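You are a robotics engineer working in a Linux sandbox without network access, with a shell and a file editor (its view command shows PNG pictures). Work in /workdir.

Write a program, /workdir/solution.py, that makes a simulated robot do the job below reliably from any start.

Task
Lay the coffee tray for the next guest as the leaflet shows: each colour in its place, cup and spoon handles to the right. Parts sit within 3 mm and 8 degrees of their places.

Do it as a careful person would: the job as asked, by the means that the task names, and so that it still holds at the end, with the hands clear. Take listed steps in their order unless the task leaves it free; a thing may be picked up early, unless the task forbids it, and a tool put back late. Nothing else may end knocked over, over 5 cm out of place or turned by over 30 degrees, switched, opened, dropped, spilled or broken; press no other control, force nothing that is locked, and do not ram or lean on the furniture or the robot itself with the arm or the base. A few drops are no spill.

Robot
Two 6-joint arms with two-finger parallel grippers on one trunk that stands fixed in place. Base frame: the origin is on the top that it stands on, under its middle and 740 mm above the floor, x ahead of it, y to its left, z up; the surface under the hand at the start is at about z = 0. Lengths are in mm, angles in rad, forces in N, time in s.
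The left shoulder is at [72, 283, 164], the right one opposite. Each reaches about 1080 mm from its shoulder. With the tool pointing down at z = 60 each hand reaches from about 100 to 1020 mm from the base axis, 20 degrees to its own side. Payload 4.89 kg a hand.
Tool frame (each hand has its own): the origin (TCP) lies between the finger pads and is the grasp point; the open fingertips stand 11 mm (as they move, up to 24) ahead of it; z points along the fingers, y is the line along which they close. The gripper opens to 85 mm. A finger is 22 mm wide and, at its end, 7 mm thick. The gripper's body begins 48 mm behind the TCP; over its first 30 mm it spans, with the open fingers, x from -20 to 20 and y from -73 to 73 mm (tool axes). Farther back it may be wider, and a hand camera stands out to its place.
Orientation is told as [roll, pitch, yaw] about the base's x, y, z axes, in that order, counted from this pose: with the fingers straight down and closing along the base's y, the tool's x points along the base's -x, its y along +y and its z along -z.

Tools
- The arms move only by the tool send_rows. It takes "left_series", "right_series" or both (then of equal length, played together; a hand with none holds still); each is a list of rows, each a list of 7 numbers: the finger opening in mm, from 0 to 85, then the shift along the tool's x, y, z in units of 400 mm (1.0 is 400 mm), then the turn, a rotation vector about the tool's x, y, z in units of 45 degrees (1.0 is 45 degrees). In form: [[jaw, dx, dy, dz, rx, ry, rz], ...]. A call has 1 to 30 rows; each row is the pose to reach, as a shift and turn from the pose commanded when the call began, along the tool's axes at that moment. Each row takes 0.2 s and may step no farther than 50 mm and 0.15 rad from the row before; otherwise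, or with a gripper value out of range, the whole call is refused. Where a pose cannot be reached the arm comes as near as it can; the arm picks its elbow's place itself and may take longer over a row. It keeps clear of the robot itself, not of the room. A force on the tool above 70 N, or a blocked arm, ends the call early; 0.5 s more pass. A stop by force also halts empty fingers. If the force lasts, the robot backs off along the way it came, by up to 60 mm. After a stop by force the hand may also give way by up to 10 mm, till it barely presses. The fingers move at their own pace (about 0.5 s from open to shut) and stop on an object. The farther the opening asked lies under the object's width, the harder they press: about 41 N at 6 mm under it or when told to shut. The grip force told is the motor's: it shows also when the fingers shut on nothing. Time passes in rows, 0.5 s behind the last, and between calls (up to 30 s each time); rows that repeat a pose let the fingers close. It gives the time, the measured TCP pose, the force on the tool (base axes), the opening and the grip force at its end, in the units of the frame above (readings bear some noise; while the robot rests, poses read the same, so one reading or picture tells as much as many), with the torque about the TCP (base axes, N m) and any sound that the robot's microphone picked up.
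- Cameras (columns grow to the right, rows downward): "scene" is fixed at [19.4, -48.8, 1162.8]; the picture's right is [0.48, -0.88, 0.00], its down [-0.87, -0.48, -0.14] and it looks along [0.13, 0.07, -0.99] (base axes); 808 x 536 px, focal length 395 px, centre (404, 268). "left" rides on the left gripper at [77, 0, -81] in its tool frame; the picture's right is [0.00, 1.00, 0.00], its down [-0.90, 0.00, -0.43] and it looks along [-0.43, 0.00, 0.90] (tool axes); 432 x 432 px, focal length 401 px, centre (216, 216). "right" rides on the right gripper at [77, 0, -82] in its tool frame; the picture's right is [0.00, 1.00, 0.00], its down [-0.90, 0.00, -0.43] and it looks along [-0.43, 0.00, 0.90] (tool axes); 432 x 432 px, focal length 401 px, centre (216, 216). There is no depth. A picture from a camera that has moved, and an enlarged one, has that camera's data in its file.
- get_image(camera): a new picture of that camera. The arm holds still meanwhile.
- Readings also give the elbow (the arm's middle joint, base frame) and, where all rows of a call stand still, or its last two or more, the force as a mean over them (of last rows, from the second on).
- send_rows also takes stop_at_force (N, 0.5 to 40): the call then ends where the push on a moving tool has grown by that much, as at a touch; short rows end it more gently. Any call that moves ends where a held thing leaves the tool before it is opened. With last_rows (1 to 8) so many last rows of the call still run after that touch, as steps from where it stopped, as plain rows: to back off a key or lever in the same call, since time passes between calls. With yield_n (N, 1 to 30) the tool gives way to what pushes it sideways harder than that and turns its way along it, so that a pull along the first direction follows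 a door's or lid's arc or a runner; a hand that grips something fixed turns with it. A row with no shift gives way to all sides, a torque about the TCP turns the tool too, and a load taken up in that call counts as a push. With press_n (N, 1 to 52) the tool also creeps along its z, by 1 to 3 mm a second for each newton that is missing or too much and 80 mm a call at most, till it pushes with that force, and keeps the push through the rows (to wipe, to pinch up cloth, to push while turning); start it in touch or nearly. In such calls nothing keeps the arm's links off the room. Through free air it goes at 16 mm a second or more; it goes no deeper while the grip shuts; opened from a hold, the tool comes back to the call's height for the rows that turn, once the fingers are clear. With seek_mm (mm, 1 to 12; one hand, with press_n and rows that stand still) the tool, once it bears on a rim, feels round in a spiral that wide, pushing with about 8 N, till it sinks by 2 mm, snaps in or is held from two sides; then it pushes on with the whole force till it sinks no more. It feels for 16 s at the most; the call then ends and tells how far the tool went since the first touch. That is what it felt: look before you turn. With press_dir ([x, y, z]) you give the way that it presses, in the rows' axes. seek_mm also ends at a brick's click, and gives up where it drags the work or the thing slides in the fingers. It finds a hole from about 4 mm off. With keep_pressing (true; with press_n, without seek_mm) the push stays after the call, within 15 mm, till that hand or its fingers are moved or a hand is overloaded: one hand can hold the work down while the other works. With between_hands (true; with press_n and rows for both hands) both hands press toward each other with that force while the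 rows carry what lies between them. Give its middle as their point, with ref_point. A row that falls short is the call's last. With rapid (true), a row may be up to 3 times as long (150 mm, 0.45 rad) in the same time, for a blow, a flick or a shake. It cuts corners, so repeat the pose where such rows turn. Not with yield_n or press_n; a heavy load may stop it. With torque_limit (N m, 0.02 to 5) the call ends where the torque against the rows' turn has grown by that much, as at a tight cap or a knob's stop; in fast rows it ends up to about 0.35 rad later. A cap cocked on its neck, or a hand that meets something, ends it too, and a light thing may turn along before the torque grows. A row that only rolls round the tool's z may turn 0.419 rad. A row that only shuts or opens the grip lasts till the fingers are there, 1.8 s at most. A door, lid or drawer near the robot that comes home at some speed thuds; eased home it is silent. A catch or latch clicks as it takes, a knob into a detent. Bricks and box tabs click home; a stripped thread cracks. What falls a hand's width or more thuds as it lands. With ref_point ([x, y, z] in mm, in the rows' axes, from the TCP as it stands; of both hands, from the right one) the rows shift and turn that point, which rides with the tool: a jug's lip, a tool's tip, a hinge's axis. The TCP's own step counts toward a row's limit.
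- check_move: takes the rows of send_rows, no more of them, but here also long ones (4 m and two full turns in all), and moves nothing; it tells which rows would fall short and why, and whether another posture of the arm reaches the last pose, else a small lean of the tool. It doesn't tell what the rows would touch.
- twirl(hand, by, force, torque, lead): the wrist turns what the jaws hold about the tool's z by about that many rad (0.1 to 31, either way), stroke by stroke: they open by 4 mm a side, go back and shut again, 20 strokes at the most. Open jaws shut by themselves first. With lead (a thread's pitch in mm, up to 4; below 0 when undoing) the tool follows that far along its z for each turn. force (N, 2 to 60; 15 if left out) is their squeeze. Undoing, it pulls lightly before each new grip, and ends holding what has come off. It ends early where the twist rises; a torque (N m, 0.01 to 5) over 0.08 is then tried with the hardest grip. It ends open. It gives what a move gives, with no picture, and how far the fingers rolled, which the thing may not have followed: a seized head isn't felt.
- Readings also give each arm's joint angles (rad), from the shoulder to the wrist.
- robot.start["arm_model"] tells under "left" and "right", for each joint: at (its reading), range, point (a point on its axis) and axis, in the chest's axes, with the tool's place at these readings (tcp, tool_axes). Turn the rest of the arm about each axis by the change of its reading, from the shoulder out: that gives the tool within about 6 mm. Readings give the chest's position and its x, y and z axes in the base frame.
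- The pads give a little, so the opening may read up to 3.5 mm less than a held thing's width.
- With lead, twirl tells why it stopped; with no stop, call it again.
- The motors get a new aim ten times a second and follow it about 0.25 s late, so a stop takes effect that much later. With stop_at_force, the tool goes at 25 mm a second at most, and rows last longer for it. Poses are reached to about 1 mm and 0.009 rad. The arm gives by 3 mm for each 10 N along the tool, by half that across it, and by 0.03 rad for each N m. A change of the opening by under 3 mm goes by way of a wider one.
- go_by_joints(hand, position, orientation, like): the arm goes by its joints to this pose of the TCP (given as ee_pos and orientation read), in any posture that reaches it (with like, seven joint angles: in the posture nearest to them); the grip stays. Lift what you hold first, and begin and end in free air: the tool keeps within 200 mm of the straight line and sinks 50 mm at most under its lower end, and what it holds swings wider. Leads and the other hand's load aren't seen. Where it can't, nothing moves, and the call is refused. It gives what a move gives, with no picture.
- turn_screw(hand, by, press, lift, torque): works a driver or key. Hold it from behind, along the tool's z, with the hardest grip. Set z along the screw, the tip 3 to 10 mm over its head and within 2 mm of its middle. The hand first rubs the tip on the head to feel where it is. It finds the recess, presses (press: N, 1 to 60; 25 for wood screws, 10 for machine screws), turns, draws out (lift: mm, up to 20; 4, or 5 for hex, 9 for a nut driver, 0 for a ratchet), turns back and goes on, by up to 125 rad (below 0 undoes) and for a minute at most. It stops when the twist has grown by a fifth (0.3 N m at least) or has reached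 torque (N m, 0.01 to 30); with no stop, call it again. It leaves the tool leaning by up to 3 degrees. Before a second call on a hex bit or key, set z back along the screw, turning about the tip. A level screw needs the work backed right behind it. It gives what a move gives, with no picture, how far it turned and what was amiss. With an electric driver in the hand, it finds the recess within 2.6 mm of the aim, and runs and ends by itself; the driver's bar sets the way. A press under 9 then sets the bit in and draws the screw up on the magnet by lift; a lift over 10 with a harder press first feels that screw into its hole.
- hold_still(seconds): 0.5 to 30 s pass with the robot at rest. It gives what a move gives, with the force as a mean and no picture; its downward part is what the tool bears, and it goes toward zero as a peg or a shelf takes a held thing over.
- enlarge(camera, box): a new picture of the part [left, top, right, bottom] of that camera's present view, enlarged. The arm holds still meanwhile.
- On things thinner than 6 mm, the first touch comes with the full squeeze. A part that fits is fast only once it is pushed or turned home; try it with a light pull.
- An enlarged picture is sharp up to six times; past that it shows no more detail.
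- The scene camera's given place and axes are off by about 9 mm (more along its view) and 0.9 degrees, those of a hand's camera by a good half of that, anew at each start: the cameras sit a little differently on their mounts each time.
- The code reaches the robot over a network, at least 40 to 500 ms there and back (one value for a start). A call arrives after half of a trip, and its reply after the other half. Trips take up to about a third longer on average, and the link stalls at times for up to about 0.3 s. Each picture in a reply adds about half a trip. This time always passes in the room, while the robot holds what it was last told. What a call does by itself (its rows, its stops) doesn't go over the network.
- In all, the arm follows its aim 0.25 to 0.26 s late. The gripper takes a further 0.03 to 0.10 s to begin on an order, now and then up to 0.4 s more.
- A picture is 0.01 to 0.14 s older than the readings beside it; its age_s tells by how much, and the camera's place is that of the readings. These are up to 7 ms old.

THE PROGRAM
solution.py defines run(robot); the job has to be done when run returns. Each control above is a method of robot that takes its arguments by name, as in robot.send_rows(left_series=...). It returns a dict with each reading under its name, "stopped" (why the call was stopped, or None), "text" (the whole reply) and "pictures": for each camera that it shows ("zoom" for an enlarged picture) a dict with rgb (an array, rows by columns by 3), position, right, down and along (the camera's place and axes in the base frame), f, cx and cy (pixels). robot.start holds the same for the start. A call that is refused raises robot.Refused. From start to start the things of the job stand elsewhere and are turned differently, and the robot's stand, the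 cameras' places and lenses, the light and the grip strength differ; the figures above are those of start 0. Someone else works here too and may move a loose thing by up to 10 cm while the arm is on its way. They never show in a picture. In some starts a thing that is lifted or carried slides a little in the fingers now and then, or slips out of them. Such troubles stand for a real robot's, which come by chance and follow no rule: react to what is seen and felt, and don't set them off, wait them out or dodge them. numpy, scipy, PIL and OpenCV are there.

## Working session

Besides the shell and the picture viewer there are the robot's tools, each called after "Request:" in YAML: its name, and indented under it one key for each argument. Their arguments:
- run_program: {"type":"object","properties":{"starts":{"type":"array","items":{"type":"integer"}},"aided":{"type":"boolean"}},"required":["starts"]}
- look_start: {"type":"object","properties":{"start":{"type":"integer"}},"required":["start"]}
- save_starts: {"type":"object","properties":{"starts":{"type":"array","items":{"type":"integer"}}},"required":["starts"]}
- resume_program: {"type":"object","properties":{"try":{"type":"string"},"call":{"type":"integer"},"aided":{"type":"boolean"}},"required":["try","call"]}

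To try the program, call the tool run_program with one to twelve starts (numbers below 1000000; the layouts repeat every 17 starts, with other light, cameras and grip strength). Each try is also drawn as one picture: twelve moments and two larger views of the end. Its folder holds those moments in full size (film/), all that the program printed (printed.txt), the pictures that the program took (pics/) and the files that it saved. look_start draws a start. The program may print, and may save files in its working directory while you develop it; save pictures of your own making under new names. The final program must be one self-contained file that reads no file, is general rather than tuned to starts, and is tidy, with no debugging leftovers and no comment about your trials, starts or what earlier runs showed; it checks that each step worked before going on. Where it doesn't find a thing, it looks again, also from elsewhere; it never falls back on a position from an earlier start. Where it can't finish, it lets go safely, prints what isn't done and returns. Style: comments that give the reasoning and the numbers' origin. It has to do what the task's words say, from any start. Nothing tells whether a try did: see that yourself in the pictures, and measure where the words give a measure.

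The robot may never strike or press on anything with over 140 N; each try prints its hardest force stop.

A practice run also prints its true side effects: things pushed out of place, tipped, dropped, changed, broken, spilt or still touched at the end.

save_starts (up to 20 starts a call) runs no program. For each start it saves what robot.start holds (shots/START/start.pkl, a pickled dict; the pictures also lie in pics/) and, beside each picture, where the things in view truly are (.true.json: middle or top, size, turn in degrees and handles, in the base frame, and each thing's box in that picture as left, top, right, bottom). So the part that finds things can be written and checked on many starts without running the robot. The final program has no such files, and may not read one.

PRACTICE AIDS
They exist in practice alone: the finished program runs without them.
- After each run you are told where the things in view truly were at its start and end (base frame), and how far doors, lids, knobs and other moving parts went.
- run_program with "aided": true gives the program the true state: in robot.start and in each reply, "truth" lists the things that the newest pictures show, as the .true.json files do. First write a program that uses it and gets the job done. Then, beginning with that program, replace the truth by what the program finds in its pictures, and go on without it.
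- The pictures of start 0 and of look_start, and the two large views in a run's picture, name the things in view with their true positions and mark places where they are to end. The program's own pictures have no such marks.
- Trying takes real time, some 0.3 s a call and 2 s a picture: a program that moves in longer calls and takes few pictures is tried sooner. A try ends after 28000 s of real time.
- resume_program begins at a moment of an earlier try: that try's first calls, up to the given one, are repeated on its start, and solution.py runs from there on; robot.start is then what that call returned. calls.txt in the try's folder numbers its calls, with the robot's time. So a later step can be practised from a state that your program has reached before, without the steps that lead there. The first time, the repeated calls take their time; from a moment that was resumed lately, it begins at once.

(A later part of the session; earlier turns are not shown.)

```bash
cd /workdir && cat src/d_arm.py
```

```text
# ---------------------------------------------------------------------------------- obstacles

SIDES = ring(1, 0, count=12)


def prism(points, pose):
    """Half-spaces (normal, offset) of an upright twelve-sided prism round a thing's points."""
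    points = apply(pose, points)
    normals = np.vstack([SIDES @ frame(yaw=angles(pose)[0])[:3, :3].T, [0, 0, 1]])
    return np.c_[normals, (points @ normals.T).max(0)]


def leaflet_solid(pose, spare=0.0):
    """The leaflet with its stand, as a prism whose front leans back."""
    half = SHEET_HALF + spare
    solid = prism(block(STAND_DEPTH / 2, half, 0, SHEET_TOP, (STAND_DEPTH / 2, 0)), pose)
    front = pose[:3, :3] @ (-np.sin(SHEET_LEAN), 0, np.cos(SHEET_LEAN))
    solid[6] = *front, front @ pose[:3, 3] + 3
    return solid


# The camera mast between the arms, as rods (end, end, radius): foot, clamp plate and pole.
MAST = [((-25, 0, 0), (-25, 0, 60), 56), ((-120, 0, 100), (35, 0, 100), 32),
        ((-25, 0, 100), (-170, 0, 800), 24)]


def gaps(points, solids, rods):
    """Distance from each point to the nearest solid or rod."""
    nearest = np.full(points.shape[:-1], np.inf)
    for solid in solids:
        nearest = np.minimum(nearest, (points @ solid[:, :3].T - solid[:, 3]).max(-1))
    for start, end, radius in rods:
        line, rays = np.subtract(end, start), points - start
        share = np.clip(rays @ line / (line @ line), 0, 1)
        nearest = np.minimum(nearest, norm(rays - share[..., None] * line, axis=-1) - radius)
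    return nearest


def hand_balls(opening):
    """The hand as balls (x, y, z, radius) in the tool's frame; the bulky ones include a margin."""
    half, lead = opening / 2, tip_lead(opening)
    balls = [(83, 0, -93, 30), (50, 0, -100, 20)]                   # camera and bracket
    balls += [(0, 0, z, 48) for z in (-100, -135, -170, -205)]      # gripper body and wrist
    for side in (-1, 1):
        for x in (-7.5, 0, 7.5):
            balls += [(x, side * (half + r), lead - back, r)
                      for back, r in ((3.5, 3.5), (10, 4), (18, 4.5), (27, 5.5))]
        balls += [(x, side * (half + 12), lead - 41, 12) for x in (-5, 5)]
        balls += [(0, side * y, -62, 24) for y in (12, half + 10)]
    return np.array(balls, float)


# --------------------------------------------------------------------------------------- arms

class Arm:
    """One arm with its gripper and camera."""

    def __init__(self, robot, name):
        self.robot, self.name = robot, name
        self._read(robot.start)
        self.aim = self.pose            # the pose now commanded, as far as it is known
        self.doubt = 4.0                # the variance of that, in mm^2
        self.opening = 85.0             # as last asked for
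        self.mount = np.eye(4)          # the camera's true pose in its given frame
        self.tray = None                # the tray's pose, once this arm is calibrated on it
        self.white = None               # the table's colour to this camera
        self.load = np.zeros((0, 4))    # balls round what the hand holds
        self.lens = inv(self.pose) @ camera_frame(robot.start["pictures"][name])

        model = robot.start["arm_model"][name]
        joints = np.array(model["point"]) + robot.start["chest position"]
        across = np.array(model["axis"][1])
        self.base = joints[0]
        self.offsets = (joints - self.base) @ across        # of each joint from the arm's plane
        in_plane = joints - np.outer(self.offsets, across)
        self.upper, self.fore = norm(np.diff(in_plane[2:5], axis=0), axis=1)
        wrist_axis = np.array(model["axis"][5])
        self.wrist = abs((joints[6] - joints[5]) @ wrist_axis)
        tip = np.array(model["tcp"]) + robot.start["chest position"] - joints[5]
        self.hand = abs(tip @ self.pose[:3, 2])
        self.ranges = np.array(model["range"])
        self.outward = np.sign(self.base[1])

    def _read(self, reading):
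        roll, pitch, yaw = reading[self.name + "_orientation"]
        self.pose = tool_frame(reading[self.name + "_ee_pos"], yaw, pitch, roll)
        self.width = reading[self.name + "_grip_width"]

    def posture(self, pose):
        """(joint places, heading of the hand) with the elbow up, or None if out of reach.

        The heading is the hand's yaw counted without wrapping, as the last joint has to turn.
        """
        pointing = pose[:3, 2]
        wrist3 = pose[:3, 3] - self.hand * pointing
        out = wrist3 - self.base
        if np.hypot(*out[:2]) < abs(self.offsets[6]) + 25:
            return None
        azimuth = np.arctan2(out[1], out[0]) - np.arcsin(self.offsets[6] / np.hypot(*out[:2]))
        ahead = np.array([np.cos(azimuth), np.sin(azimuth), 0])
        across = np.array([-ahead[1], ahead[0], 0])
        link = unit(np.cross(pointing, across))
        wrist2 = wrist3 - self.wrist * link
        far, high = (wrist2 - self.base) @ ahead, wrist2[2] - self.base[2]
        bend = np.arccos(np.clip((far ** 2 + high ** 2 - self.upper ** 2 - self.fore ** 2)
                                 / (2 * self.upper * self.fore), -1, 1))
        lift = np.arctan2(far, high) - np.arctan2(self.fore * np.sin(bend),
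                                                  self.upper + self.fore * np.cos(bend))
        twist = np.arctan2(pose[:3, 0] @ np.cross(pointing, link), -pose[:3, 0] @ link)
        # Keep off the joints' stops, the stretched elbow and the wrist's singular pose.
        if not (abs(azimuth) < self.ranges[0, 1] - 0.3 and abs(twist) < self.ranges[6, 1] - 0.1
                and self.ranges[1, 0] + 0.1 < lift < self.ranges[1, 1] - 0.1
                and 0.3 < bend < self.ranges[3, 1] - 0.095 and abs(pointing @ across) < 0.92):
            return None
        rise = self.upper * (np.sin(lift) * ahead + (0, 0, np.cos(lift)))
        shoulder = self.base + self.offsets[1] * across
        wrist1 = wrist2 + (self.offsets[4] - self.offsets[5]) * across
        places = np.array([shoulder, shoulder + rise, self.base + self.offsets[3] * across + rise,
                           wrist1, wrist2, wrist3])
        yaw = angles(pose @ FINGERS_DOWN)[0]
        return places, yaw + 2 * np.pi * np.round((azimuth + twist - yaw) / (2 * np.pi))

    def rods(self, places, whole=False):
        """The base and upper arm as rods; with whole, the rest of the arm too."""
        shoulder, elbow, elbow_in, wrist1, wrist2, wrist3 = places
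        rods = [(self.base * (1, 1, 0), self.base, 76), (self.base, shoulder, 68),
                (shoulder, elbow, 58)]
        if whole:
            rods += [(elbow, elbow_in, 68), (elbow_in, wrist1, 50), (wrist1, wrist2, 56),
                     (wrist2, wrist3, 56), (wrist3, self.pose[:3, 3], 105)]
        return rods

    def series(self, poses):
        """Poses as the robot takes them."""
        rows, last = [], np.zeros(3)
        for step in (inv(self.aim) @ pose for pose in poses):
            # Past half a turn the rotation vector has to grow on rather than flip.
            turn = rotvec(step)
            last = min(turn, turn - 2 * np.pi * unit(turn), key=lambda option: norm(option - last))
            rows.append([self.opening, *(step[:3, 3] / 400), *(last / (np.pi / 4))])
        return {self.name + "_series": rows}

    def reaches(self, poses):
        """Whether the robot itself finds that it can go through these poses."""
        picks = np.unique(np.linspace(0, len(poses) - 1, 30).round().astype(int))
        try:
            reply = self.robot.check_move(**self.series([poses[index] for index in picks]))
        except self.robot.Refused:
            return False
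        if "fall short" in reply["text"]: log("   check", len(picks), reply["text"][:120])
        return "fall short" not in reply["text"]

    def send(self, poses, **options):
        """Play poses as rows; returns why the call was stopped, or None."""
        try:
            reading = self.robot.send_rows(**self.series(poses), **options)
        except self.robot.Refused as refusal:
            raise Mishap(refusal) from None
        self._read(reading)
        # Rows count from the commanded pose, which the arm meets only to a millimetre. Over short
        # moves it is averaged from the readings; after a long or broken-off one it starts anew.
        way = distance(self.aim, poses[-1])
        self.doubt += (0.015 * way) ** 2
        if reading["stopped"] or distance(self.pose, poses[-1]) > 3 or "press_n" in options:
            self.aim, self.doubt = self.pose, 0.1
        elif way > 0.3:
            share = self.doubt / (self.doubt + 0.1)
            self.aim, self.doubt = between(poses[-1], self.pose, share), (1 - share) * self.doubt
        else:
            self.aim = poses[-1]
        return reading["stopped"]

    def follow(self, poses):
        """Play a path of any length, and come to rest at its end."""
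        poses = list(poses) + [poses[-1]]
        for part in (poses[first:first + 30] for first in range(0, len(poses), 30)):
            stopped = self.send(part)
            if stopped:
                raise Mishap(stopped)
            if distance(self.pose, part[-1]) > 9.5:
                raise Mishap("the %s hand fell short of its goal" % self.name)

    def line(self, goal, stride, turn=0.1):
        """Rows on the straight way to a nearby pose."""
        count = int(max(norm(goal[:3, 3] - self.aim[:3, 3]) / stride,
                        norm(rotvec(inv(self.aim) @ goal)) / turn)) + 1
        return [between(self.aim, goal, share) for share in np.arange(1, count + 1) / count]

    def glide(self, goal, stride=20.0):
        self.follow(self.line(goal, stride))

    def feel(self, goal, stride):
        """Move to goal, but stop at a touch of 3 N (five times the noise); True if it touched."""
        rows = self.line(goal, stride)
        for first in range(0, len(rows), 30):
            if self.send(rows[first:first + 30], stop_at_force=3):
                return True
        if distance(self.pose, goal) > 6:
            raise Mishap("the %s hand fell short of its goal" % self.name)
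        return False

    def set_fingers(self, opening):
        self.opening = float(np.clip(opening, 0, 85))
        stopped = self.send([self.aim] * 2)
        if stopped:
            raise Mishap(stopped)

    def carry(self, kind, held):
        self.load = np.c_[apply(held, kind.points), np.zeros(len(kind.points))]

    def look(self, box=None):
        if box is None:
            return View(self.robot.get_image(camera=self.name)["pictures"][self.name], self)
        return View(self.robot.enlarge(camera=self.name, box=box)["pictures"]["zoom"], self)

    def enlarge(self, view, point, half):
        """An enlarged picture of so many mm round a point that the present view shows."""
        half = int(np.clip(half / view.pixel_size(point), 36, 200))
        left, top = np.clip(view.project(point).astype(int) - half, 0, view.size - 2 * half).tolist()
        return self.look([left, top, left + 2 * half, top + 2 * half])

    def viewpoint(self, target, distance, yaw, lean):
        """The tool pose whose camera looks at target, leaning so far from straight down."""
        built_in = np.arctan2(-self.lens[0, 2], self.lens[2, 2])
        pose = tool_frame((0, 0, 0), yaw, built_in - lean)
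        return shifted(pose, target - apply(pose @ self.lens, (0, 0, distance)))


class Room:
    """What the arms have to keep clear of, and ways round it."""

    def __init__(self, arms):
        self.arms = arms
        self.solids = {}    # by owner, lists of half-space sets

    def rods(self, arm, margin=0.0):
        """The mast and the other arm."""
        rods = list(MAST)
        for other in self.arms:
            posture = other.posture(other.pose)
            if other is not arm and posture:
                rods += [(start, end, radius + margin * (index > 0)) for index, (start, end, radius)
                         in enumerate(other.rods(posture[0], whole=True))]
        return rods

    def clearance(self, arm, poses, opening, load=None, ignore=()):
        """The least gap at each pose; minus infinity where the arm cannot take it."""
        solids = [solid for owner, group in self.solids.items() if owner not in ignore
                  for solid in group]
        balls = np.vstack([hand_balls(opening), arm.load if load is None else load])
        result = np.full(len(poses), -np.inf)
        reached, bodies, own = [], [], []
        for index, pose in enumerate(poses):
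            posture = arm.posture(pose)
            if posture:
                places = posture[0]
                hand = apply(pose, balls[:, :3])
                forearm = np.linspace(places[2], places[3], 6)
                reached.append(index)
                bodies.append(np.vstack([hand, places[1:3], forearm[1:], places[4:]]))
                own.append((gaps(hand, [], arm.rods(places)) - balls[:, 3]).min())
        if reached:
            bodies, radii = np.array(bodies), np.r_[balls[:, 3], [88] * 2, [58] * 7]
            # The robot keeps a wider berth of its own arms than their size calls for.
            free = np.minimum(gaps(bodies, solids, self.rods(arm, 30)), bodies[..., 2]) - radii
            result[reached] = np.minimum(free.min(1), own)
        return result

    def in_sight(self, arm, pose, points, edge=0.47):
        """Which points the camera would have in its picture, unhidden, with the tool at pose."""
        camera = pose @ arm.lens
        local = apply(inv(camera), points)
        x, y = (local[:, :2] / np.maximum(local[:, 2:], 1)).T
        # The picture spans 0.54 of the depth each way, and the fingers fill its lower corners.
        framed = (abs(x) < edge) & (abs(y) < edge) & ((abs(x) < edge - 0.2) | (y < edge - 0.39))
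        posture = arm.posture(pose)
        rods = self.rods(arm) + (arm.rods(posture[0]) if posture else [])
        rays = np.linspace(points[framed], camera[:3, 3], 14)[:-1]
        framed[framed] = gaps(rays, self.solids.get("leaflet", []), rods).min(0) > 5
        return framed

    def route(self, arm, goal, onward=()):
        """Rows to goal: up as far as need be, across (if need be by a detour), and down.

        None if there is no way, or if the arm could not go on from there to the onward poses.
        """
        ends = []
        for pose in (arm.aim, goal):
            posture = arm.posture(pose)
            yaw, pitch, roll = angles(pose @ FINGERS_DOWN)
            ends.append(np.r_[pose[:3, 3], posture[1] if posture else yaw, pitch, roll])
        start, end = ends
        middle, base = (start + end)[:2] / 2, arm.base[:2]
        away = unit(middle - base)
        detours = [[middle + aside] for aside in ((0, 0), 80 * away, (-100, 0), 180 * away, (-200, 0),
                                                  300 * away, (100, 0), (250, 0))]
        # From behind its own base the hand has to come round in an arc.
        bearings = np.linspace(*(np.arctan2(*(key[:2] - base)[::-1]) for key in ends), 5)
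        detours += [base + radius * np.c_[np.cos(bearings), np.sin(bearings)] for radius in (200, 300)]
        options = [np.array([start, end])]
        for more, detour, rise in itertools.product((0, 15, 30, 50, 80, 120, 170, 250, 330),
                                                    detours, (1000, 60)):
            keys = np.vstack([start, np.linspace(start, end, len(detour) + 2), end])
            keys[2:-2, :2], keys[2:-2, 2] = detour, max(start[2], end[2]) + more
            keys[[1, -2], 2] = np.minimum(keys[2, 2], keys[[0, -1], 2] + rise)
            options.append(keys)
        # 20 mm allow for the corners that the lagging arm cuts, and for a load that slides.
        opening = max(arm.opening, arm.width)
        at_ends = self.clearance(arm, [arm.aim, goal], opening)
        options.sort(key=lambda keys: norm(np.diff(keys[:, :3], axis=0), axis=1).sum())
        refusals = 0
        for needed, keys in itertools.product((20, 8), options):
            needed = min(needed, at_ends[np.isfinite(at_ends)].min(initial=np.inf) - 1)
            if all((self.clearance(arm, self.rows(keys, stride), opening) >= needed).all()
                   for stride in (60, 15)):
                # The added row lets the arm settle before a picture is taken.
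                rows = self.rows(keys, 25 if len(arm.load) else 40) + [goal]
                if arm.reaches(rows + list(onward)):
                    return rows
                refusals += 1
                if refusals == 3:
                    break
        return None

    @staticmethod
    def rows(keys, stride):
        poses = []
        for start, end in zip(keys, keys[1:]):
            count = int(np.ceil(max(norm((end - start)[:3]) / stride,
                                    abs((end - start)[3:]).sum() / 0.125) - 1e-6))
            poses += [tool_frame(key[:3], *key[3:]) for key in np.linspace(start, end, count + 1)[1:]]
        return poses or [tool_frame(keys[-1][:3], *keys[-1][3:])]

    def travel(self, arm, goal, onward=()):
        """Go to goal if there is a way; True if there was."""
        rows = self.route(arm, goal, onward)
        if rows:
            arm.follow(rows)
        return bool(rows)
```

```bash
cd /workdir && sed -n 1,330p src/e_job.py
```

```text
# ------------------------------------------------------------------------- finding the things

@dataclass(eq=False)
class Sort:
    """Parts that may stand in for each other."""
    kind: Kind
    tint: np.ndarray


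@dataclass(eq=False)
class Thing:
    sort: Sort
    pose: np.ndarray
    quality: float = 1.0


@dataclass(eq=False)
class Place:
    name: str
    sort: Sort
    seat: np.ndarray        # the part's pose in the tray's frame
    thing: Thing = None     # once it lies there


class Scene:
    """What is known of the table, and the looking that it takes to know it."""

    def __init__(self, robot):
        self.arms = [Arm(robot, "left"), Arm(robot, "right")]
        self.room = Room(self.arms)
        self.arm = None         # the one at work; the other is parked
        self.tray = None
        self.places = []
        self.loose = []
        self.last_seen = None   # where a part was lost from sight

    def park(self, arm):
        """Turn the arm away from the table's middle, with its hand high over everything."""
        for turn in arm.outward * np.array([1.25, 1.0, 0.7]):
            pose = tool_frame(apply(frame(arm.base * (1, 1, 0), turn), (420, 0, 450)), turn)
            if distance(arm.pose, pose) < 20:
                return
            rows = self.room.route(arm, pose)
            if rows:
                return arm.follow(rows)
        raise Mishap("the %s arm cannot get out of the way" % arm.name)

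    def use(self, arm):
        if arm is not self.arm:
            self.park(self.arms[1 - self.arms.index(arm)])
            self.arm = arm

    def free_views(self, arm, poses, points):
        return [pose for pose, gap in zip(poses, self.room.clearance(arm, poses, 85))
                if gap > 15 and self.room.in_sight(arm, pose, points).all()]

    def look_from(self, arm, poses, points):
        """Go to the first of the poses that is free and shows the points, and take a picture."""
        if not len(arm.load):
            arm.opening = 85.0
        for pose in self.free_views(arm, poses, points)[:6]:
            rows = self.room.route(arm, pose)
            if rows:
                try:
                    arm.follow(rows)
                    return arm.look()
                except Mishap as mishap:
                    log("   look_from", mishap)
                    continue
        return None

    def look_at(self, arm, target, distance):
        """A picture of a point from above, with as little turning of the hand as will do."""
        here = angles(arm.pose @ FINGERS_DOWN)[0]
        poses = [arm.viewpoint(target, distance, here + side * turn, lean)
                 for lean in (0.15, 0.4, 0.65) for turn in np.arange(0, 3.2, 0.4) for side in (1, -1)]
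        return self.look_from(arm, poses, target[None])

    def set_tray(self, tray):
        self.tray = tray
        self.room.solids["tray"] = [prism(points, tray) for points in TRAY_BLOCKS]

    def find_tray(self):
        for arm in self.arms:
            # 400 mm is well over the leaflet, the tallest thing on the table.
            arm.glide(shifted(arm.pose, (-60, 0, 400 - arm.pose[2, 3])), 40)
        # The hands start to either side of the job.
        middle = np.mean([arm.pose[1, 3] for arm in self.arms])
        poses = [frame(yaw=yaw) for yaw in np.radians(np.arange(-15, 16, 1.5))]
        for y in middle + np.array([0, -250, 250, -500, 500, -750, 750, -125, 125]):
            arm = self.arms[1] if y < 100 else self.arms[0]
            self.use(arm)
            target = np.array([330, y, 0])
            view = self.look_at(arm, target, 560)
            for _, pose in search(view, TRAY, poses, target, (200, 250), 0.3)[:1] if view else ():
                score, tray = refine(view, TRAY, pose, on_table(pose))
                log("tray", round(score, 2), tray[:3, 3])
                if score > 0.45:
                    self.set_tray(tray)
                    # The wall, and what stands beyond the job's left end: a lampshade of 110 mm,
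                    # and further on taller things.
                    self.room.solids["wall"] = [prism(block(100, 3000, 0, 3000, (AREA_X[1] + 100, 0)), tray)]
                    self.room.solids["beyond"] = [
                        prism(block(500, 500, 0, height, (0, AREA_Y[1] + 500 + gap)), tray)
                        for gap, height in ((5, 115), (180, 320))]
                    # Until the leaflet is measured, all the room where it may stand is barred.
                    self.room.solids["leaflet"] = [
                        leaflet_solid(tray @ frame((TRAY_HALF[0] + 10, 0, 0)), 110)]
                    return
        raise Mishap("the tray was not found")

    def calibrate(self, arm):
        """Find the camera's true mount from views of the tray at several turns and leans."""
        middle = apply(self.tray, (0, 0, TRAY_TOP))
        if norm(middle[:2] - arm.base[:2]) > 800:
            return
        self.use(arm)
        facing = np.arctan2(*(middle - arm.base)[1::-1])
        for _ in range(2):
            views = []
            for along, turn, lean, far in ((-70, 0, 0.15, 380), (70, -0.9, 0.6, 330), (0, -1.9, 0.45, 240),
                                           (-90, 0, 0.45, 230), (100, 0.2, 0.3, 260), (0, 1.7, 0.5, 330)):
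                target = apply(self.tray, (0, along * arm.outward, TRAY_TOP))
                poses = [arm.viewpoint(target, far + more, facing + turn * less * arm.outward, lean + tilt)
                         for less in (1, 0.8, 0.5) for more in (0, 60) for tilt in (0, 0.2, -0.2)]
                views.append(self.look_from(arm, poses, target[None]))
            views = [view for view in views if view]
            if len(views) < 4:
                return
            tray, match = calibrate(views, self.tray)
            log(arm.name, len(views), round(match, 2), tray[:3, 3], round(angles(tray)[0], 4), arm.mount[:3, 3], rotvec(arm.mount) * 1000)
            if match > 0.6:
                arm.tray = tray
                return self.set_tray(tray)
            arm.mount = np.eye(4)
            self.refind_tray()

    def move_tray(self, tray):
        """The arm at work has seen the tray at another pose; what lies in it has moved along."""
        move = tray @ inv(self.tray if self.arm.tray is None else self.arm.tray)
        log("TRAY MOVED", (move @ self.tray - self.tray)[:2, 3], np.degrees(angles(move)[0]).round(2))
        self.set_tray(move @ self.tray)
        for arm in self.arms:
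            arm.tray = None if arm.tray is None else move @ arm.tray
        for place in self.places:
            if place.thing:
                self.put(place.thing, move @ place.thing.pose)

    def refind_tray(self):
        view = self.look_at(self.arm, self.tray[:3, 3], 430)
        poses = [frame(yaw=angles(self.tray)[0] + yaw)
                 for yaw in np.radians(np.arange(-30, 31, 1.5))]
        hits = search(view, TRAY, poses, self.tray[:3, 3], (120, 120), 0.2) if view else []
        if not hits:
            raise Mishap("the tray is not to be seen")
        log("refind tray", hits[0][0])
        self.move_tray(follow_tray(refine(view, TRAY, hits[0][1], on_table(hits[0][1]))[1], view, 1.0))

    def read_leaflet(self):
        """Measure where the leaflet stands, and list the places with the colours that it shows."""
        arm, heading = self.arm, angles(self.tray)[0]
        poses = [frame((0, 0, 0), heading + yaw) @ frame((0, 100, 0))
                 for yaw in np.radians(np.arange(-20, 21, 2))]
        for y, far in ((-100, 380), (-100, 470), (0, 420), (-200, 420)):
            target = apply(self.tray, (190, y, 45))
            view = self.look_from(arm, [arm.viewpoint(target, far, heading + yaw, lean)
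                                        for yaw in (0, 0.3, -0.3) for lean in (0.75, 0.6)],
                                  apply(self.tray, [(100, y, 40)]))
            hits = search(view, LEAFLET, poses, target * (1, 1, 0), (80, 150), 0.7) if view else []
            if hits:
                break
        else:
            raise Mishap("the leaflet was not found")
        pose = refine(view, LEAFLET, hits[0][1], on_table(hits[0][1]))[1]
        zoom = arm.enlarge(view, apply(pose @ PANEL, (0, 0, 0)), 75)
        score, pose = refine(zoom, LEAFLET, pose, on_table(pose))
        log("leaflet", round(hits[0][0], 2), round(score, 2), apply(pose, (96.5, 0, 0)))
        self.room.solids["leaflet"] = [leaflet_solid(pose)]

        panel = pose @ PANEL
        paper = zoom.colour(apply(panel, grid((-100, 0, 100), (-215, 215))))
        white = self.white(view) * paper.mean() / self.white(view).mean()
        for kind, seats in STEPS:
            sort = Sort(kind, kind.tint)
            for number, (x, y) in enumerate(seats, 1):
                if kind.tint is None:
                    printed = zoom.colour(apply(panel, grid(x + np.arange(-2, 3), y + np.arange(-6, 7))))
                    # The paper is about twice as bright as the table.
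                    sort = Sort(kind, tint(printed, white) + (0, 0, 0.65))
                    log(kind.name, sort.tint)
                name = kind.name if len(seats) == 1 else "%s %d" % (kind.name, number)
                self.places.append(Place(name, sort, frame((x, y, kind.floor), HANDLE_RIGHT)))

    def cells(self, spacing):
        """Points all over the free table."""
        cells = grid(np.arange(*AREA_X, spacing), np.arange(*AREA_Y, spacing))
        cells = apply(self.tray, cells[(abs(cells[:, :2]) > TRAY_HALF).any(1)])
        feet = [(arm.base * (1, 1, 0), arm.base, 100) for arm in self.arms]
        return cells[gaps(cells + (0, 0, 20), self.room.solids["leaflet"] + self.room.solids["wall"],
                          MAST + feet) > 15]

    def white(self, view):
        """The table's colour in this view; if it shows too little of it, as it was last seen."""
        cells = self.cells(15)
        cells = cells[self.room.in_sight(view.arm, view.tool, cells, 0.52)]
        if view.shows(cells).sum() > 20 or view.arm.white is None:
            view.arm.white = view.colour(cells) if len(cells) else np.median(view.rgb, axis=(0, 1))
        return view.arm.white

    def put(self, thing, pose):
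        thing.pose = pose
        self.room.solids[thing] = [prism(hull, pose) for hull in thing.sort.kind.shape.hulls]

    def forget(self, thing):
        self.room.solids.pop(thing, None)
        if thing in self.loose:
            self.loose.remove(thing)

    def wanted(self, sort):
        return sum(place.sort is sort and not place.thing for place in self.places)

    def missing(self):
        return [place for place in self.places if not place.thing and self.wanted(place.sort)
                > sum(thing.sort is place.sort for thing in self.loose)]

    def judge(self, view, white, kind, score, pose):
        """The thing that a fit stands for; its quality tells how well outline and colour agree."""
        seen = tint(view.colour(apply(pose, kind.patch)), white)
        sort = max((place.sort for place in self.places if place.sort.kind is kind),
                   key=lambda sort: likeness(seen, sort.tint))
        return Thing(sort, pose, score * np.sqrt(np.nan_to_num(likeness(seen, sort.tint))))

    def sightings(self, view, white, kind):
        """The parts of a kind that a view seems to show, on the table or on their stand."""
        camera = view.pose
        far = -camera[2, 3] / camera[2, 2]
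        height = -min((points[:, 2].min() for points in kind.stand), default=0)
        poses = [frame((0, 0, height), angles(self.tray)[0] + HANDLE_RIGHT + turn)
                 for turn in ((0, -0.06, 0.06, -0.12, 0.12) if kind.stand else (0,))]
        found = []
        for score, pose in search(view, CUP_RIM if kind is CUP else kind.shape, poses,
                                  apply(camera, (0, 0, far)), (0.62 * far,) * 2, 0.33):
            x, y, _ = apply(inv(self.tray), pose[:3, 3])
            if (AREA_X[0] < x < AREA_X[1] - 15 and AREA_Y[0] < y < AREA_Y[1]
                    and (abs(x) > TRAY_HALF[0] + 10 or abs(y) > TRAY_HALF[1] + 10)
                    and self.room.in_sight(view.arm, view.tool, apply(pose, [kind.middle]), 0.52)[0]
                    and self.judge(view, white, kind, score, pose).quality > 0.22):
                found.append(self.judge(view, white, kind, *sharpen(view, kind, pose)))
        return [thing for thing in found if thing.quality > 0.25]

    def notice(self, view):
        """Bring the list of loose parts up to date with a view of the table."""
        arm, white = view.arm, self.white(view)
        for thing in list(self.loose):
            kind = thing.sort.kind
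            if (self.room.in_sight(arm, view.tool, apply(thing.pose, kind.points)).all()
                    and locate(view, kind, thing.pose, 6)[0] < 0.25):
                self.forget(thing)
        kinds = {place.sort.kind for place in self.places if not place.thing}
        found = [thing for kind in kinds for thing in self.sightings(view, white, kind)]
        # Round things pass for each other; where sightings coincide, the best one is believed.
        for thing in sorted(found, key=lambda thing: -thing.quality):
            kind = thing.sort.kind
            same = [other for other in self.loose if norm(thing.pose[:2, 3] - other.pose[:2, 3]) < 28]
            if any(other.quality > thing.quality - 0.1 or other.sort is thing.sort for other in same):
                continue
            # From afar, any strip or blotch can look somewhat like a part; enlarged, it does not.
            if thing.quality < 0.65 or kind is SPOON:
                if not any(place.sort is thing.sort for place in self.missing()):
                    continue
                zoom = arm.enlarge(view, apply(thing.pose, kind.middle), 25 + abs(kind.points).max())
                before = thing.quality
                thing = self.judge(zoom, white, kind, *locate(zoom, kind, thing.pose, 6))
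                log("   zoom", zoom.index, kind.name, round(before, 2), round(thing.quality, 2), thing.pose[:2, 3])
            if thing.quality > 0.35:
                for other in same:
                    self.forget(other)
                self.loose.append(thing)
                self.put(thing, thing.pose)
                self.room.solids.setdefault("stands", []).extend(prism(points, thing.pose) for points in kind.stand)
                log("   seen", view.index, kind.name, round(thing.quality, 2), thing.pose[:2, 3])

    def survey(self, far):
        """Look over the table until all the parts that are still wanted have been seen."""
        cells = self.cells(30) + (0, 0, 25)
        unseen = np.ones(len(cells), bool)
        for own_side in (True, False):
            for arm in sorted(self.arms, key=lambda arm: arm is not self.arm):
                if arm.tray is None:
                    continue
                untried = unseen & (norm(cells[:, :2] - arm.base[:2], axis=1) < 950)
                if own_side and all(other.tray is not None for other in self.arms):
                    untried &= cells[:, 1] * arm.outward > -40
                while untried.sum() > (12 if own_side else 0) and self.missing():
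                    self.use(arm)
                    target, view = self.look_over(arm, cells[untried], far)
                    if view:
                        self.notice(view)
                        unseen &= ~self.room.in_sight(arm, arm.pose, cells)
                    untried &= unseen & (norm(cells - target, axis=1) > 70)

    def look_over(self, arm, cells, far):
        """A picture that takes in as many of the cells as it can, and the cell that it aims at."""
        crowd = np.exp(-(norm(cells[:, None] - cells, axis=-1) / (0.35 * far)) ** 4).sum(1)
        target, here = cells[crowd.argmax()], angles(arm.pose @ FINGERS_DOWN)[0]
        poses = self.free_views(arm, [arm.viewpoint(target, far, yaw, lean) for lean in (0.1, 0.35)
                                      for yaw in np.arange(12) * np.pi / 6], target[None])
        poses.sort(key=lambda pose: 4 * abs(arm.posture(pose)[1] - here)
                   - self.room.in_sight(arm, pose, cells).sum())
        return target, self.look_from(arm, poses, target[None])

    def find(self, sort):
        """A loose part of this sort; if none is known, looks where one was lost, then everywhere."""
        for attempt in range(4):
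            things = [thing for thing in self.loose if thing.sort is sort]
            if things:
                return max(things, key=lambda thing: thing.quality)
            if attempt == 0 and self.last_seen is not None:
                view = self.look_at(self.arm, self.last_seen, 380)
                if view:
                    self.notice(view)
            elif 0 < attempt < 2:
                self.survey(480 if attempt == 1 else 360)
        raise NotFound("it was not found")


# ----------------------------------------------------------------------------- laying the tray

SPINS = [frame(yaw=yaw) for yaw in np.arange(24) * np.pi / 12]
PLAY = 14.0     # the fingers open this much wider than the part, to pass it without touching
```

```bash
cd /workdir && sed -n 331,620p src/e_job.py; cat src/z_dev.py; cat build.sh; cat t10.py; cat ck.py
```

```text
HOVER = 22.0    # a held part waits this high over its seat's edge, so the camera sees the seat


@dataclass(eq=False)
class Plan:
    grip: Grip
    pose: np.ndarray        # of the tool at the pick
    spin: np.ndarray        # how a round part is turned in its seat
    bias: np.ndarray = None


class Job(Scene):
    def __init__(self, robot):
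        super().__init__(robot)
        self.barred = []        # tool poses that were tried in vain

    def goal(self, place):
        """Where the part has to go, as the arm at work measures it."""
        goal = self.arm.tray @ place.seat
        pot = next(other.thing for other in self.places if other.sort.kind is POT)
        if place.sort.kind is LID:
            goal[:2, 3] = pot.pose[:2, 3]
        return goal

    def best_pose(self, poses, opening, ignore):
        """(cost, index) of the tool pose with the most room round it and over it."""
        def clear(poses):
            return self.room.clearance(arm, poses, opening, np.zeros((0, 4)), ignore)

        arm, best = self.arm, (np.inf, None)
        free = np.flatnonzero(clear(poses) > 1.5)
        # The gap under the fingertips is small by design, so room is judged a little higher up.
        beside = np.minimum(clear([above(poses[i], 8) for i in free]), 10)
        over = np.minimum(clear([above(poses[i], 70) for i in free]), 15)
        for index, room in zip(free, 1.5 * beside + over):
            if room > 10:
                pose = poses[index]
                turn = arm.posture(pose)[1] - np.arctan2(*(pose[:3, 3] - arm.base)[1::-1])
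                tried = sum(np.exp(-(distance(pose, other) / 30) ** 2) for other in self.barred)
                best = min(best, (30 - room + 0.7 * abs(turn) + 15 * tried, index))
        return best

    def plan(self, thing, place, ignore):
        """The best way for the arm at work to grip a part and lay it, or None."""
        kind, goal = thing.sort.kind, self.goal(place)
        spins = SPINS if kind.round else SPINS[:1]
        best = np.inf, None
        for grip in sorted(kind.grips, key=lambda grip: grip.cost):
            if grip.cost >= best[0]:
                break
            picks = [thing.pose @ spin @ grip.pose for spin in spins]
            cost, first = self.best_pose(picks, grip.width + PLAY, ignore)
            if grip.cost + cost < best[0]:
                more, last = self.best_pose([goal @ spin @ grip.pose for spin in spins],
                                            grip.width + PLAY, ignore)
                if grip.cost + cost + more < best[0]:
                    best = (grip.cost + cost + more,
                            Plan(grip, picks[first], spins[last] @ inv(spins[first])))
        log("plan", self.arm.name, round(best[0], 1), best[1] and (np.degrees(angles(best[1].pose @ FINGERS_DOWN)).round(), np.degrees(angles(goal @ best[1].spin @ inv(thing.pose) @ best[1].pose @ FINGERS_DOWN)).round()))
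        return best[1]

    def choose(self, thing, place):
        """Put the nearest arm to work that can do it, and return its plan."""
        arms = sorted((arm for arm in self.arms if arm.tray is not None),
                      key=lambda arm: norm(thing.pose[:2, 3] - arm.base[:2]))
        for ignore, arm in itertools.product(((thing,), (thing, "beyond")), arms):
            self.use(arm)
            plan = self.plan(thing, place, ignore)
            if plan:
                return plan
        raise Mishap("neither hand can grip it and lay it")

    def approach(self, thing, plan):
        """Bring the open fingers over the part, look at it closely and correct the plan."""
        arm, kind = self.arm, thing.sort.kind
        arm.opening = min(plan.grip.width + PLAY, 85)
        tips = apply(plan.pose, oblong(11, 0, tip_lead(plan.grip.width)))[:, 2].min()
        ready = apply(thing.pose, kind.points)[:, 2].max() + 8 - tips
        # Below 85 mm the fingers could meet a part that someone has moved there.
        self.room.travel(arm, above(plan.pose, max(85 - tips, ready + 12)))
        if arm.feel(above(plan.pose, ready), 5):
            raise Mishap("something is in the way")
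        view = arm.look()
        view.level = thing.pose[2, 3] + kind.sunk - 0.1
        score, seen = locate(view, kind, thing.pose, 10, from_above=False)
        move = seen @ inv(thing.pose)
        log("  close", view.index, round(score, 2), seen[:3, 3], (seen - thing.pose)[:2, 3], round(np.degrees(angles(seen)[0]), 1), err(kind, seen))
        # A cup that has been moved may have been turned too.
        if (score < 0.45 or self.judge(view, self.white(view), kind, score, seen).sort is not thing.sort
                or kind is CUP and distance(seen, thing.pose) > 4):
            raise Mishap("it is not where it was seen")
        plan.pose = move @ plan.pose
        self.put(thing, seen)
        arm.glide(above(plan.pose, ready - 4))

    def grasp(self, thing, plan):
        """Grip the part and lift it; returns its pose in the tool's frame."""
        arm, kind = self.arm, thing.sort.kind
        if arm.feel(plan.pose, 4):
            raise Mishap("the fingers touched something")
        # 6 mm under the part's width gives the full squeeze.
        arm.set_fingers(plan.grip.width - 8)
        off = apply(inv(plan.pose), arm.pose[:3, 3])
        log("  grip", arm.width, off)
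        if not self.holds(plan):
            raise Mishap("the grip missed")
        # The fingers centre the part between them, but leave the tool's other errors as they are.
        held = shifted(inv(plan.pose) @ thing.pose, -off * (1, 0, 1))
        view = arm.look()
        view.level = thing.pose[2, 3] + kind.sunk - 0.1
        plan.bias = inv(held) @ seeming_pose(view, kind, held)
        arm.carry(kind, held)
        self.forget(thing)
        arm.glide(above(arm.aim, 22 + max((points[:, 2].max() for points in kind.stand), default=0)), 10)
        return held

    def holds(self, plan):
        # The soft pads make the opening read up to 3.5 mm under the part's width.
        return max(plan.grip.width - 6, 2) < self.arm.width < plan.grip.width + 4

    def tray_in(self, view, spread):
        """The tray's pose in a close view of it, or None if it is not where it should be."""
        shown = view.open
        for place in self.places:
            if place.thing:
                view.hide(place.sort.kind.shape, place.thing.pose, 2)
        tray = follow_tray(view.arm.tray, view, spread)
        match = tray_match(tray, view)
        view.open = shown
        log("  tray", round(match, 2), (tray - view.arm.tray)[:2, 3], np.degrees(angles(tray)[0]).round(2))
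        return tray if match > 0.5 else None

    def insert(self, place, plan, held):
        """Carry the part to its seat and lower it in; returns its pose there."""
        arm, kind = self.arm, place.sort.kind
        depth, fresh = kind.brim - kind.floor, False
        for _ in range(4):
            self.room.travel(arm, above(self.goal(place) @ plan.spin @ inv(held), depth + HOVER))
            view = arm.look()
            if not self.holds(plan):
                raise Mishap("it slipped out of the fingers")
            score, seen = locate_in_hand(view, kind, held @ plan.bias)
            seen = seen @ inv(plan.bias)
            log("  held", view.index, round(score, 2), (seen - held)[:3, 3], np.degrees(rotvec(seen @ inv(held))).round(1), arm.width, err(kind, view.tool @ seen))
            if score > 0.3:
                held[:] = seen
                arm.carry(kind, held)
            view.hide(kind.shape, view.tool @ held, 2)
            if distance(above(self.goal(place) @ plan.spin @ inv(held), depth + HOVER), arm.pose) > 15:
                spins = SPINS if kind.round else SPINS[:1]
                index = self.best_pose([self.goal(place) @ spin @ inv(held) for spin in spins], plan.grip.width + PLAY, ())[1]
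                if index is None:
                    raise Mishap("it has turned too far in the fingers")
                plan.spin = spins[index]
                continue
            if self.tray_in(view, 0.5) is not None or fresh:
                pose = self.goal(place) @ plan.spin @ inv(held)
                if self.lower(pose, depth):
                    return pose @ held
                arm.glide(above(pose, depth + HOVER), 10)
            # The tray is loose; someone, or the feeling for the seat, may have shifted it.
            self.refind_tray()
            fresh = True
        raise Mishap("it would not go into its seat")

    def lower(self, pose, depth):
        """Lower the held part through the seat's edge, `depth` over pose; True if it got in."""
        arm = self.arm
        if arm.feel(above(pose, depth + 8), 5):
            return False
        arm.glide(above(pose, depth + 3), 8)
        log("  over", (arm.pose - pose)[:3, 3], (arm.aim - pose)[:3, 3])
        touched = arm.feel(above(pose, -3), 1.5)
        log("  down", touched, (arm.pose - pose)[:3, 3])
        # From this height down the seat guides the part, and it settles when let go.
        inside = pose[2, 3] + 0.6 * depth
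        if touched and arm.pose[2, 3] > inside:
            # The seats leave a millimetre of play, and the arm may be off by as much.
            arm.send([arm.aim] * 3, press_n=5, seek_mm=3, press_dir=(-arm.aim[2, :3]).tolist())
            log("  seek", (arm.pose - pose)[:3, 3])
        return arm.pose[2, 3] < inside

    def let_go(self, width):
        arm = self.arm
        arm.set_fingers(width + PLAY)
        arm.load = np.zeros((0, 4))
        arm.glide(above(arm.aim, 60), 15)

    def inspect(self, place):
        """Look from above whether the part is properly in its place; if not, it counts as loose."""
        thing, kind = place.thing, place.sort.kind
        view = self.look_at(self.arm, apply(self.goal(place), kind.middle), 220)
        if view is None:
            raise Mishap("its place is not to be seen")
        tray = self.tray_in(view, 1.5)
        if tray is None:
            self.refind_tray()
        elif distance(tray, self.arm.tray) > 0.8:
            self.move_tray(tray)
        goal = self.goal(place)
        if kind is not SPOON:
            view.level = kind.brim
        score, pose = locate(view, kind, goal, 10)
        off = inv(goal) @ pose
        log("  laid", view.index, round(score, 2), (pose - goal)[:2, 3], round(np.degrees(angles(off)[0]), 1), err(kind, pose))
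        self.put(thing, pose)
        # The task allows 3 mm and 8 degrees; the rest is left for the error of measuring.
        if score > 0.4 and norm(off[:2, 3]) < 2.4 and abs(angles(off)[0]) < np.radians(6):
            return
        place.thing = None
        if score > 0.4:
            self.loose.append(thing)
        else:
            self.forget(thing)
            self.last_seen = goal[:3, 3]
        raise Mishap("it does not sit in its place")

    def put_back(self, thing, plan, held):
        """Set the held part down where it was taken from."""
        poses = [thing.pose @ spin @ inv(held) for spin in (SPINS[:1] if thing.sort.kind.stand else SPINS)]
        index = self.best_pose(poses, plan.grip.width + PLAY, ("stands",))[1] or 0
        pose, depth = poses[index], thing.sort.kind.sunk + 8
        thing.pose = pose @ held
        self.room.travel(self.arm, above(pose, depth + HOVER))
        self.lower(pose, depth)
        self.loose.append(thing)
        self.put(thing, thing.pose)

    def attempt(self, place):
        """One try at laying a part. Whatever happens, the hand is empty and raised after it."""
        thing = self.find(place.sort)
        plan, held = self.choose(thing, place), None
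        try:
            self.approach(thing, plan)
            held = self.grasp(thing, plan)
            self.put(thing, self.insert(place, plan, held))
            place.thing = thing
        except Mishap:
            self.forget(thing)
            self.last_seen = (thing.pose if held is None else self.arm.pose)[:3, 3] * (1, 1, 0)
            self.barred.append(plan.pose if held is None else self.goal(place) @ plan.spin @ inv(held))
            if held is not None and self.holds(plan):
                self.put_back(thing, plan, held)
            raise
        finally:
            self.let_go(plan.grip.width)
        self.inspect(place)

    def lay(self, place):
        for _ in range(4):
            try:
                return self.attempt(place)
            except NotFound:
                log("NOT FOUND")
                return
            except Mishap as mishap:
                log("MISHAP", mishap)


def run(robot):
    job = Job(robot)
    job.find_tray()
    first = job.arm
    job.calibrate(first)
    job.read_leaflet()
    job.calibrate(job.arms[1 - job.arms.index(first)])
    job.survey(480)
    finish(job)


def finish(job):
    for place in job.places:
        if place.thing: continue
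        log("==", place.name)
        checkpoint(job)
        if place.sort.kind is LID and not job.places[job.places.index(place) - 1].thing: continue
        job.lay(place)
    job.park(job.arm)
    print("not done:", [place.name for place in job.places if not place.thing])


# ======================= DEV HARNESS =======================
import pickle as _pickle, sys as _sys, time as _time, traceback as _tb
_real_run = run
_LOG = {'views': [], 'calls': [], 'states': {}}
_out = open('dev.txt', 'w') if __name__ != 'core' else _sys.stdout
_print = print
_clock = [0]
def log(*a):
    _print('%6.1f' % _clock[0], *a, file=_out, flush=True)
def print(*a):
    log('PRINT', *a); _print(*a)
def wrap(a): return (a + np.pi) % (2 * np.pi) - np.pi
_NAMES = {'tea packet': 'tea packet', 'capsule': 'coffee capsule', 'milk pot': 'milk pot', 'sugar pot': 'sugar pot', 'lid': 'sugar pot lid', 'cup': 'espresso cup', 'spoon': 'espresso spoon'}
_truth = [None]
def err(kind, pose):
    mid = apply(pose, kind.middle)
    c = [t for t in _truth[0] or [] if t['name'] == _NAMES[kind.name]]
    if not c: return ''
    t = min(c, key=lambda t: norm(mid - t['centre']))
    return 'TRUE-est %s yaw %s tilt %s' % ((t['centre'] - mid).round(1), '' if kind.round else round(float(np.degrees(wrap(np.radians(t['yaw']) - angles(pose)[0]))), 1), t.get('tilt'))
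import io as _io, base64 as _b64
_NAMED = {k: v for k, v in list(globals().items()) if isinstance(v, (Kind, Shape)) or (isinstance(v, type) and v.__module__ == __name__)}
def checkpoint(job):
    if __name__ == 'core': return
    robot = job.arms[0].robot
    class P(_pickle.Pickler):
        def persistent_id(s, o):
            if o is robot: return 'robot'
            for k, v in _NAMED.items():
                if v is o: return k
    f = _io.BytesIO(); P(f).dump(job); _LOG['states'][robot.n] = f.getvalue(); log('   checkpoint', robot.n)
def _restore(robot, data):
    class U(_pickle.Unpickler):
        def persistent_load(s, k): return robot if k == 'robot' else _NAMED[k]
    return U(_io.BytesIO(data)).load()
_RESUME = None; _MAX = 480
class _Proxy:
    def __init__(s, r): s._r = r; s.start = r.start; s.Refused = r.Refused; s.n = 0
    def __getattr__(s, k):
        f = getattr(s._r, k)
        def g(**kw):
            s.n += 1
            r = f(**kw)
            if 'clock' in r: _clock[0] = r['clock']
            if r.get('stopped') and not ('stop_at_force' in kw and 'force' in r['stopped'][:60]): log('   call', s.n, k, 'STOPPED', r['stopped'][:300])
            if k == 'send_rows':
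                known = ('clock', 'left_', 'right_', 'chest', 'head pan')
                extra = [l for l in r['text'].split('\n') if not l.startswith(known) and 'joints allow a turn' not in l and not (r.get('stopped') and r['stopped'] in l)]
                if extra: log('   call', s.n, 'SAYS', str(extra)[:300])
            _LOG['calls'].append((s.n, k, kw, {a: b for a, b in r.items() if a not in ('pictures',)}))
            s.last = r
            if r.get('pictures'): _truth[0] = r.get('truth')
            if s.n > _MAX: raise SystemError("too many calls")
            return r
        return g
_vi = View.__init__
def _vinit(self, picture, arm):
    _vi(self, picture, arm)
    if __name__ == 'core': return
    self.index = len(_LOG['views'])
    _LOG['views'].append(dict(picture=picture, arm=arm.name, tool=arm.pose, width=arm.width, mount=arm.mount, call=arm.robot.n,
        truth=arm.robot.last.get('truth'), caller=[f.name for f in _tb.extract_stack()[-7:-1]], tray=arm.tray))
View.__init__ = _vinit
def run(robot):
    np.set_printoptions(precision=2, suppress=True, linewidth=170)
    t = _time.time(); c = _time.process_time()
    try:
        p = _Proxy(robot)
        if _RESUME:
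            p.n = _RESUME[0]; finish(_restore(p, _b64.b64decode(_RESUME[1])))
        else: _real_run(p)
    except Exception:
        log(_tb.format_exc()); _print(_tb.format_exc()[-600:])
    _LOG['start'] = robot.start
    _pickle.dump(_LOG, open('log.pkl', 'wb'))
    _print('real %.0f cpu %.0f views %d' % (_time.time() - t, _time.process_time() - c, len(_LOG['views'])))
cd /workdir
cat src/a_head.py src/b_things.py src/c_vision.py src/d_arm.py src/e_job.py src/z_dev.py > core.py
cp core.py solution.py
python3 -c "import core"
if [ -n "$1" ]; then python3 -c "
import pickle,base64
L=pickle.load(open('$1/log.pkl','rb'))
open('solution.py','a').write('_RESUME=(%d,%r)\\n'%($2,base64.b64encode(L['states'][$2])))"; fi
from t5 import *
import json,core
class Fake:
    class Refused(Exception): pass
    def __init__(s,start):
        s.start=start;s.r={k:v for k,v in start.items()};s.rows=0
    def send_rows(s,**kw):
        for n in('left','right'):
            if n+'_series' in kw:
                r,p,y=s.r[n+'_orientation'];P=tool_frame(s.r[n+'_ee_pos'],y,p,r);prev=np.eye(4)
                for row in kw[n+'_series']:
                    row=np.array(row);st=np.eye(4);st[:3,3]=row[1:4]*400;st[:3,:3]=Rotation.from_rotvec(row[4:]*np.pi/4).as_matrix()
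                    assert norm(st[:3,3]-prev[:3,3])<50 and norm(rotvec(inv(prev)@st))<.15;prev=st;s.rows+=1
                P=P@st;y,p,r=angles(P@FINGERS_DOWN);s.r[n+'_ee_pos']=P[:3,3];s.r[n+'_orientation']=[r,p,y];s.r[n+'_grip_width']=row[0]
        s.r['stopped']=None;return s.r
def world(s):
    th=[]
    for c in('scene','left','right'):
        for t in json.load(open('shots/%d/pics/000_%s.true.json'%(s,c)))['things']:
            if not any(u['name']==t['name'] and u['centre']==t['centre'] for u in th): th.append(t)
    return th
def setup(s):
    rb=Fake(pickle.load(open('shots/%d/start.pkl'%s,'rb')));job=Job(rb);th=world(s)
    tr=[t for t in th if t['name']=='coffee tray']
    if not tr:
        p=[t['centre'] for t in th if t['name']=='tea packet'];sp=[t['centre'] for t in th if t['name']=='espresso spoon']
        c=(np.mean(p,0)[:2]-(22,-330)) if len(p)==3 else (np.mean(sp,0)[:2]-(-81,273));tr=[{'centre':c}]
    tr=tr[0];tray=frame((*tr['centre'][:2],0));job.set_tray(tray)
    lf=([t for t in th if t['name']=='leaflet']+[{'centre':tray[:2,3]+(250,0),'yaw':-90}])[0];lp=frame((*lf['centre'][:2],0),np.radians(lf['yaw']+90))@frame((-96.5,0,0))
    job.room.solids['leaflet']=[leaflet_solid(lp)]
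    job.room.solids["wall"] = [prism(block(100, 3000, 0, 3000, (AREA_X[1] + 100, 0)), tray)]
    job.room.solids["beyond"] = [prism(block(500, 500, 0, height, (0, AREA_Y[1] + 500 + gap)), tray) for gap, height in ((5, 115), (180, 320))]
    for a in job.arms:
        a.glide(shifted(a.pose, (-60, 0, 400 - a.pose[2, 3])), 40)
        if norm(tray[:2,3]-a.base[:2])<800: a.tray=tray
    T=truths(th)
    for kind,seats in STEPS:
        so=Sort(kind,None)
        for x,y in seats: job.places.append(Place(kind.name,so,frame((x,y,kind.floor),HANDLE_RIGHT)))
        for k,p in T:
            if k is kind:
                if k is SPOON: p[2,3]=13
                t=Thing(so,p);job.loose.append(t);job.put(t,p);job.room.solids.setdefault("stands", []).extend(prism(q,p) for q in kind.stand)
    return rb,job
if __name__=='__main__':
  last=[None];core.log=lambda *a:last.__setitem__(0,a)
  for s in map(int,sys.argv[1:]):
    rb,job=setup(s);out=[];t0=time.time()
    for pl in job.places:
        c=[t for t in job.loose if t.sort is pl.sort]
        if not c:
            if pl.sort.kind is POT: pl.thing=Thing(pl.sort,job.tray@pl.seat)
            out.append(pl.name[:3]+'?');continue
        t=c[0];k=t.sort.kind
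        try:
            P_=job.choose(t,pl);grip,pose,spin=P_.grip,P_.pose,P_.spin;arm=job.arm;arm.opening=grip.width+PLAY
            job.room.travel(arm,above(pose,70));arm.glide(pose);arm.opening=arm.width=grip.width;held=inv(pose)@t.pose
            arm.load=np.c_[apply(held,k.points),np.zeros(len(k.points))];job.forget(t);arm.glide(above(pose,22+max((q[:,2].max() for q in k.stand),default=0)))
            G=job.goal(pl)@spin@inv(held);r=job.room.route(arm,above(G,k.brim-k.floor+HOVER))
            hi=max((q@held)[2,3] for q in r);arm.follow(r);arm.glide(G);pl.thing=t;job.put(t,G@held);job.let_go(grip.width)
            out.append('%s:%s c%.0f p%.0f h%.0f n%d'%(pl.name[:3],arm.name[0],last[0][2],last[0][3][0][1],hi,len(r)))
        except (Mishap,TypeError) as e:
            out.append('%s:FAIL(%s %s)'%(pl.name,e,t.pose[:2,3]));job.forget(t);job.arm.load=np.zeros((0,4));job.arm.glide(above(job.arm.aim,80))
            if k is POT: pl.thing=t
    print(s,'%.0fs'%(time.time()-t0),' | '.join(out))
from t10 import *
def restore(d,name):
    r=Run('runs/'+d);L=open('runs/'+d+'/dev.txt').read().split('\n')
    i=next(i for i,l in enumerate(L) if l.endswith('== '+name));n=int(L[i+1].split()[-1])
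    return r,n,core._restore(r.robot,r.L['states'][n])
def why(job,arm,pose,opening,ig=()):
    room=job.room;balls=hand_balls(opening);po=arm.posture(pose)
    if not po: return 'unreachable'
    pl=po[0];hand=apply(pose,balls[:,:3]);body=np.vstack([hand,pl[1:3],np.linspace(pl[2],pl[3],6)[1:],pl[4:]]);rad=np.r_[balls[:,3],[88]*2,[58]*7]
    res=[]
    for o,g in room.solids.items():
        if o in ig: continue
        d=gaps(body,g,[])-rad;res.append((d.min().round(1),o if isinstance(o,str) else o.sort.kind.name,int(d.argmin())))
    for i,r in enumerate(room.rods(arm,30)):
        d=gaps(body,[],[r])-rad;res.append((d.min().round(1),'rod%d'%i,int(d.argmin())))
    for i,r in enumerate(arm.rods(pl)):
        d=gaps(hand,[],[r])-balls[:,3];res.append((d.min().round(1),'own%d'%i,int(d.argmin())))
    return [(float(a),b,c) for a,b,c in sorted(res)[:2]]
import builtins;print=builtins.print
```

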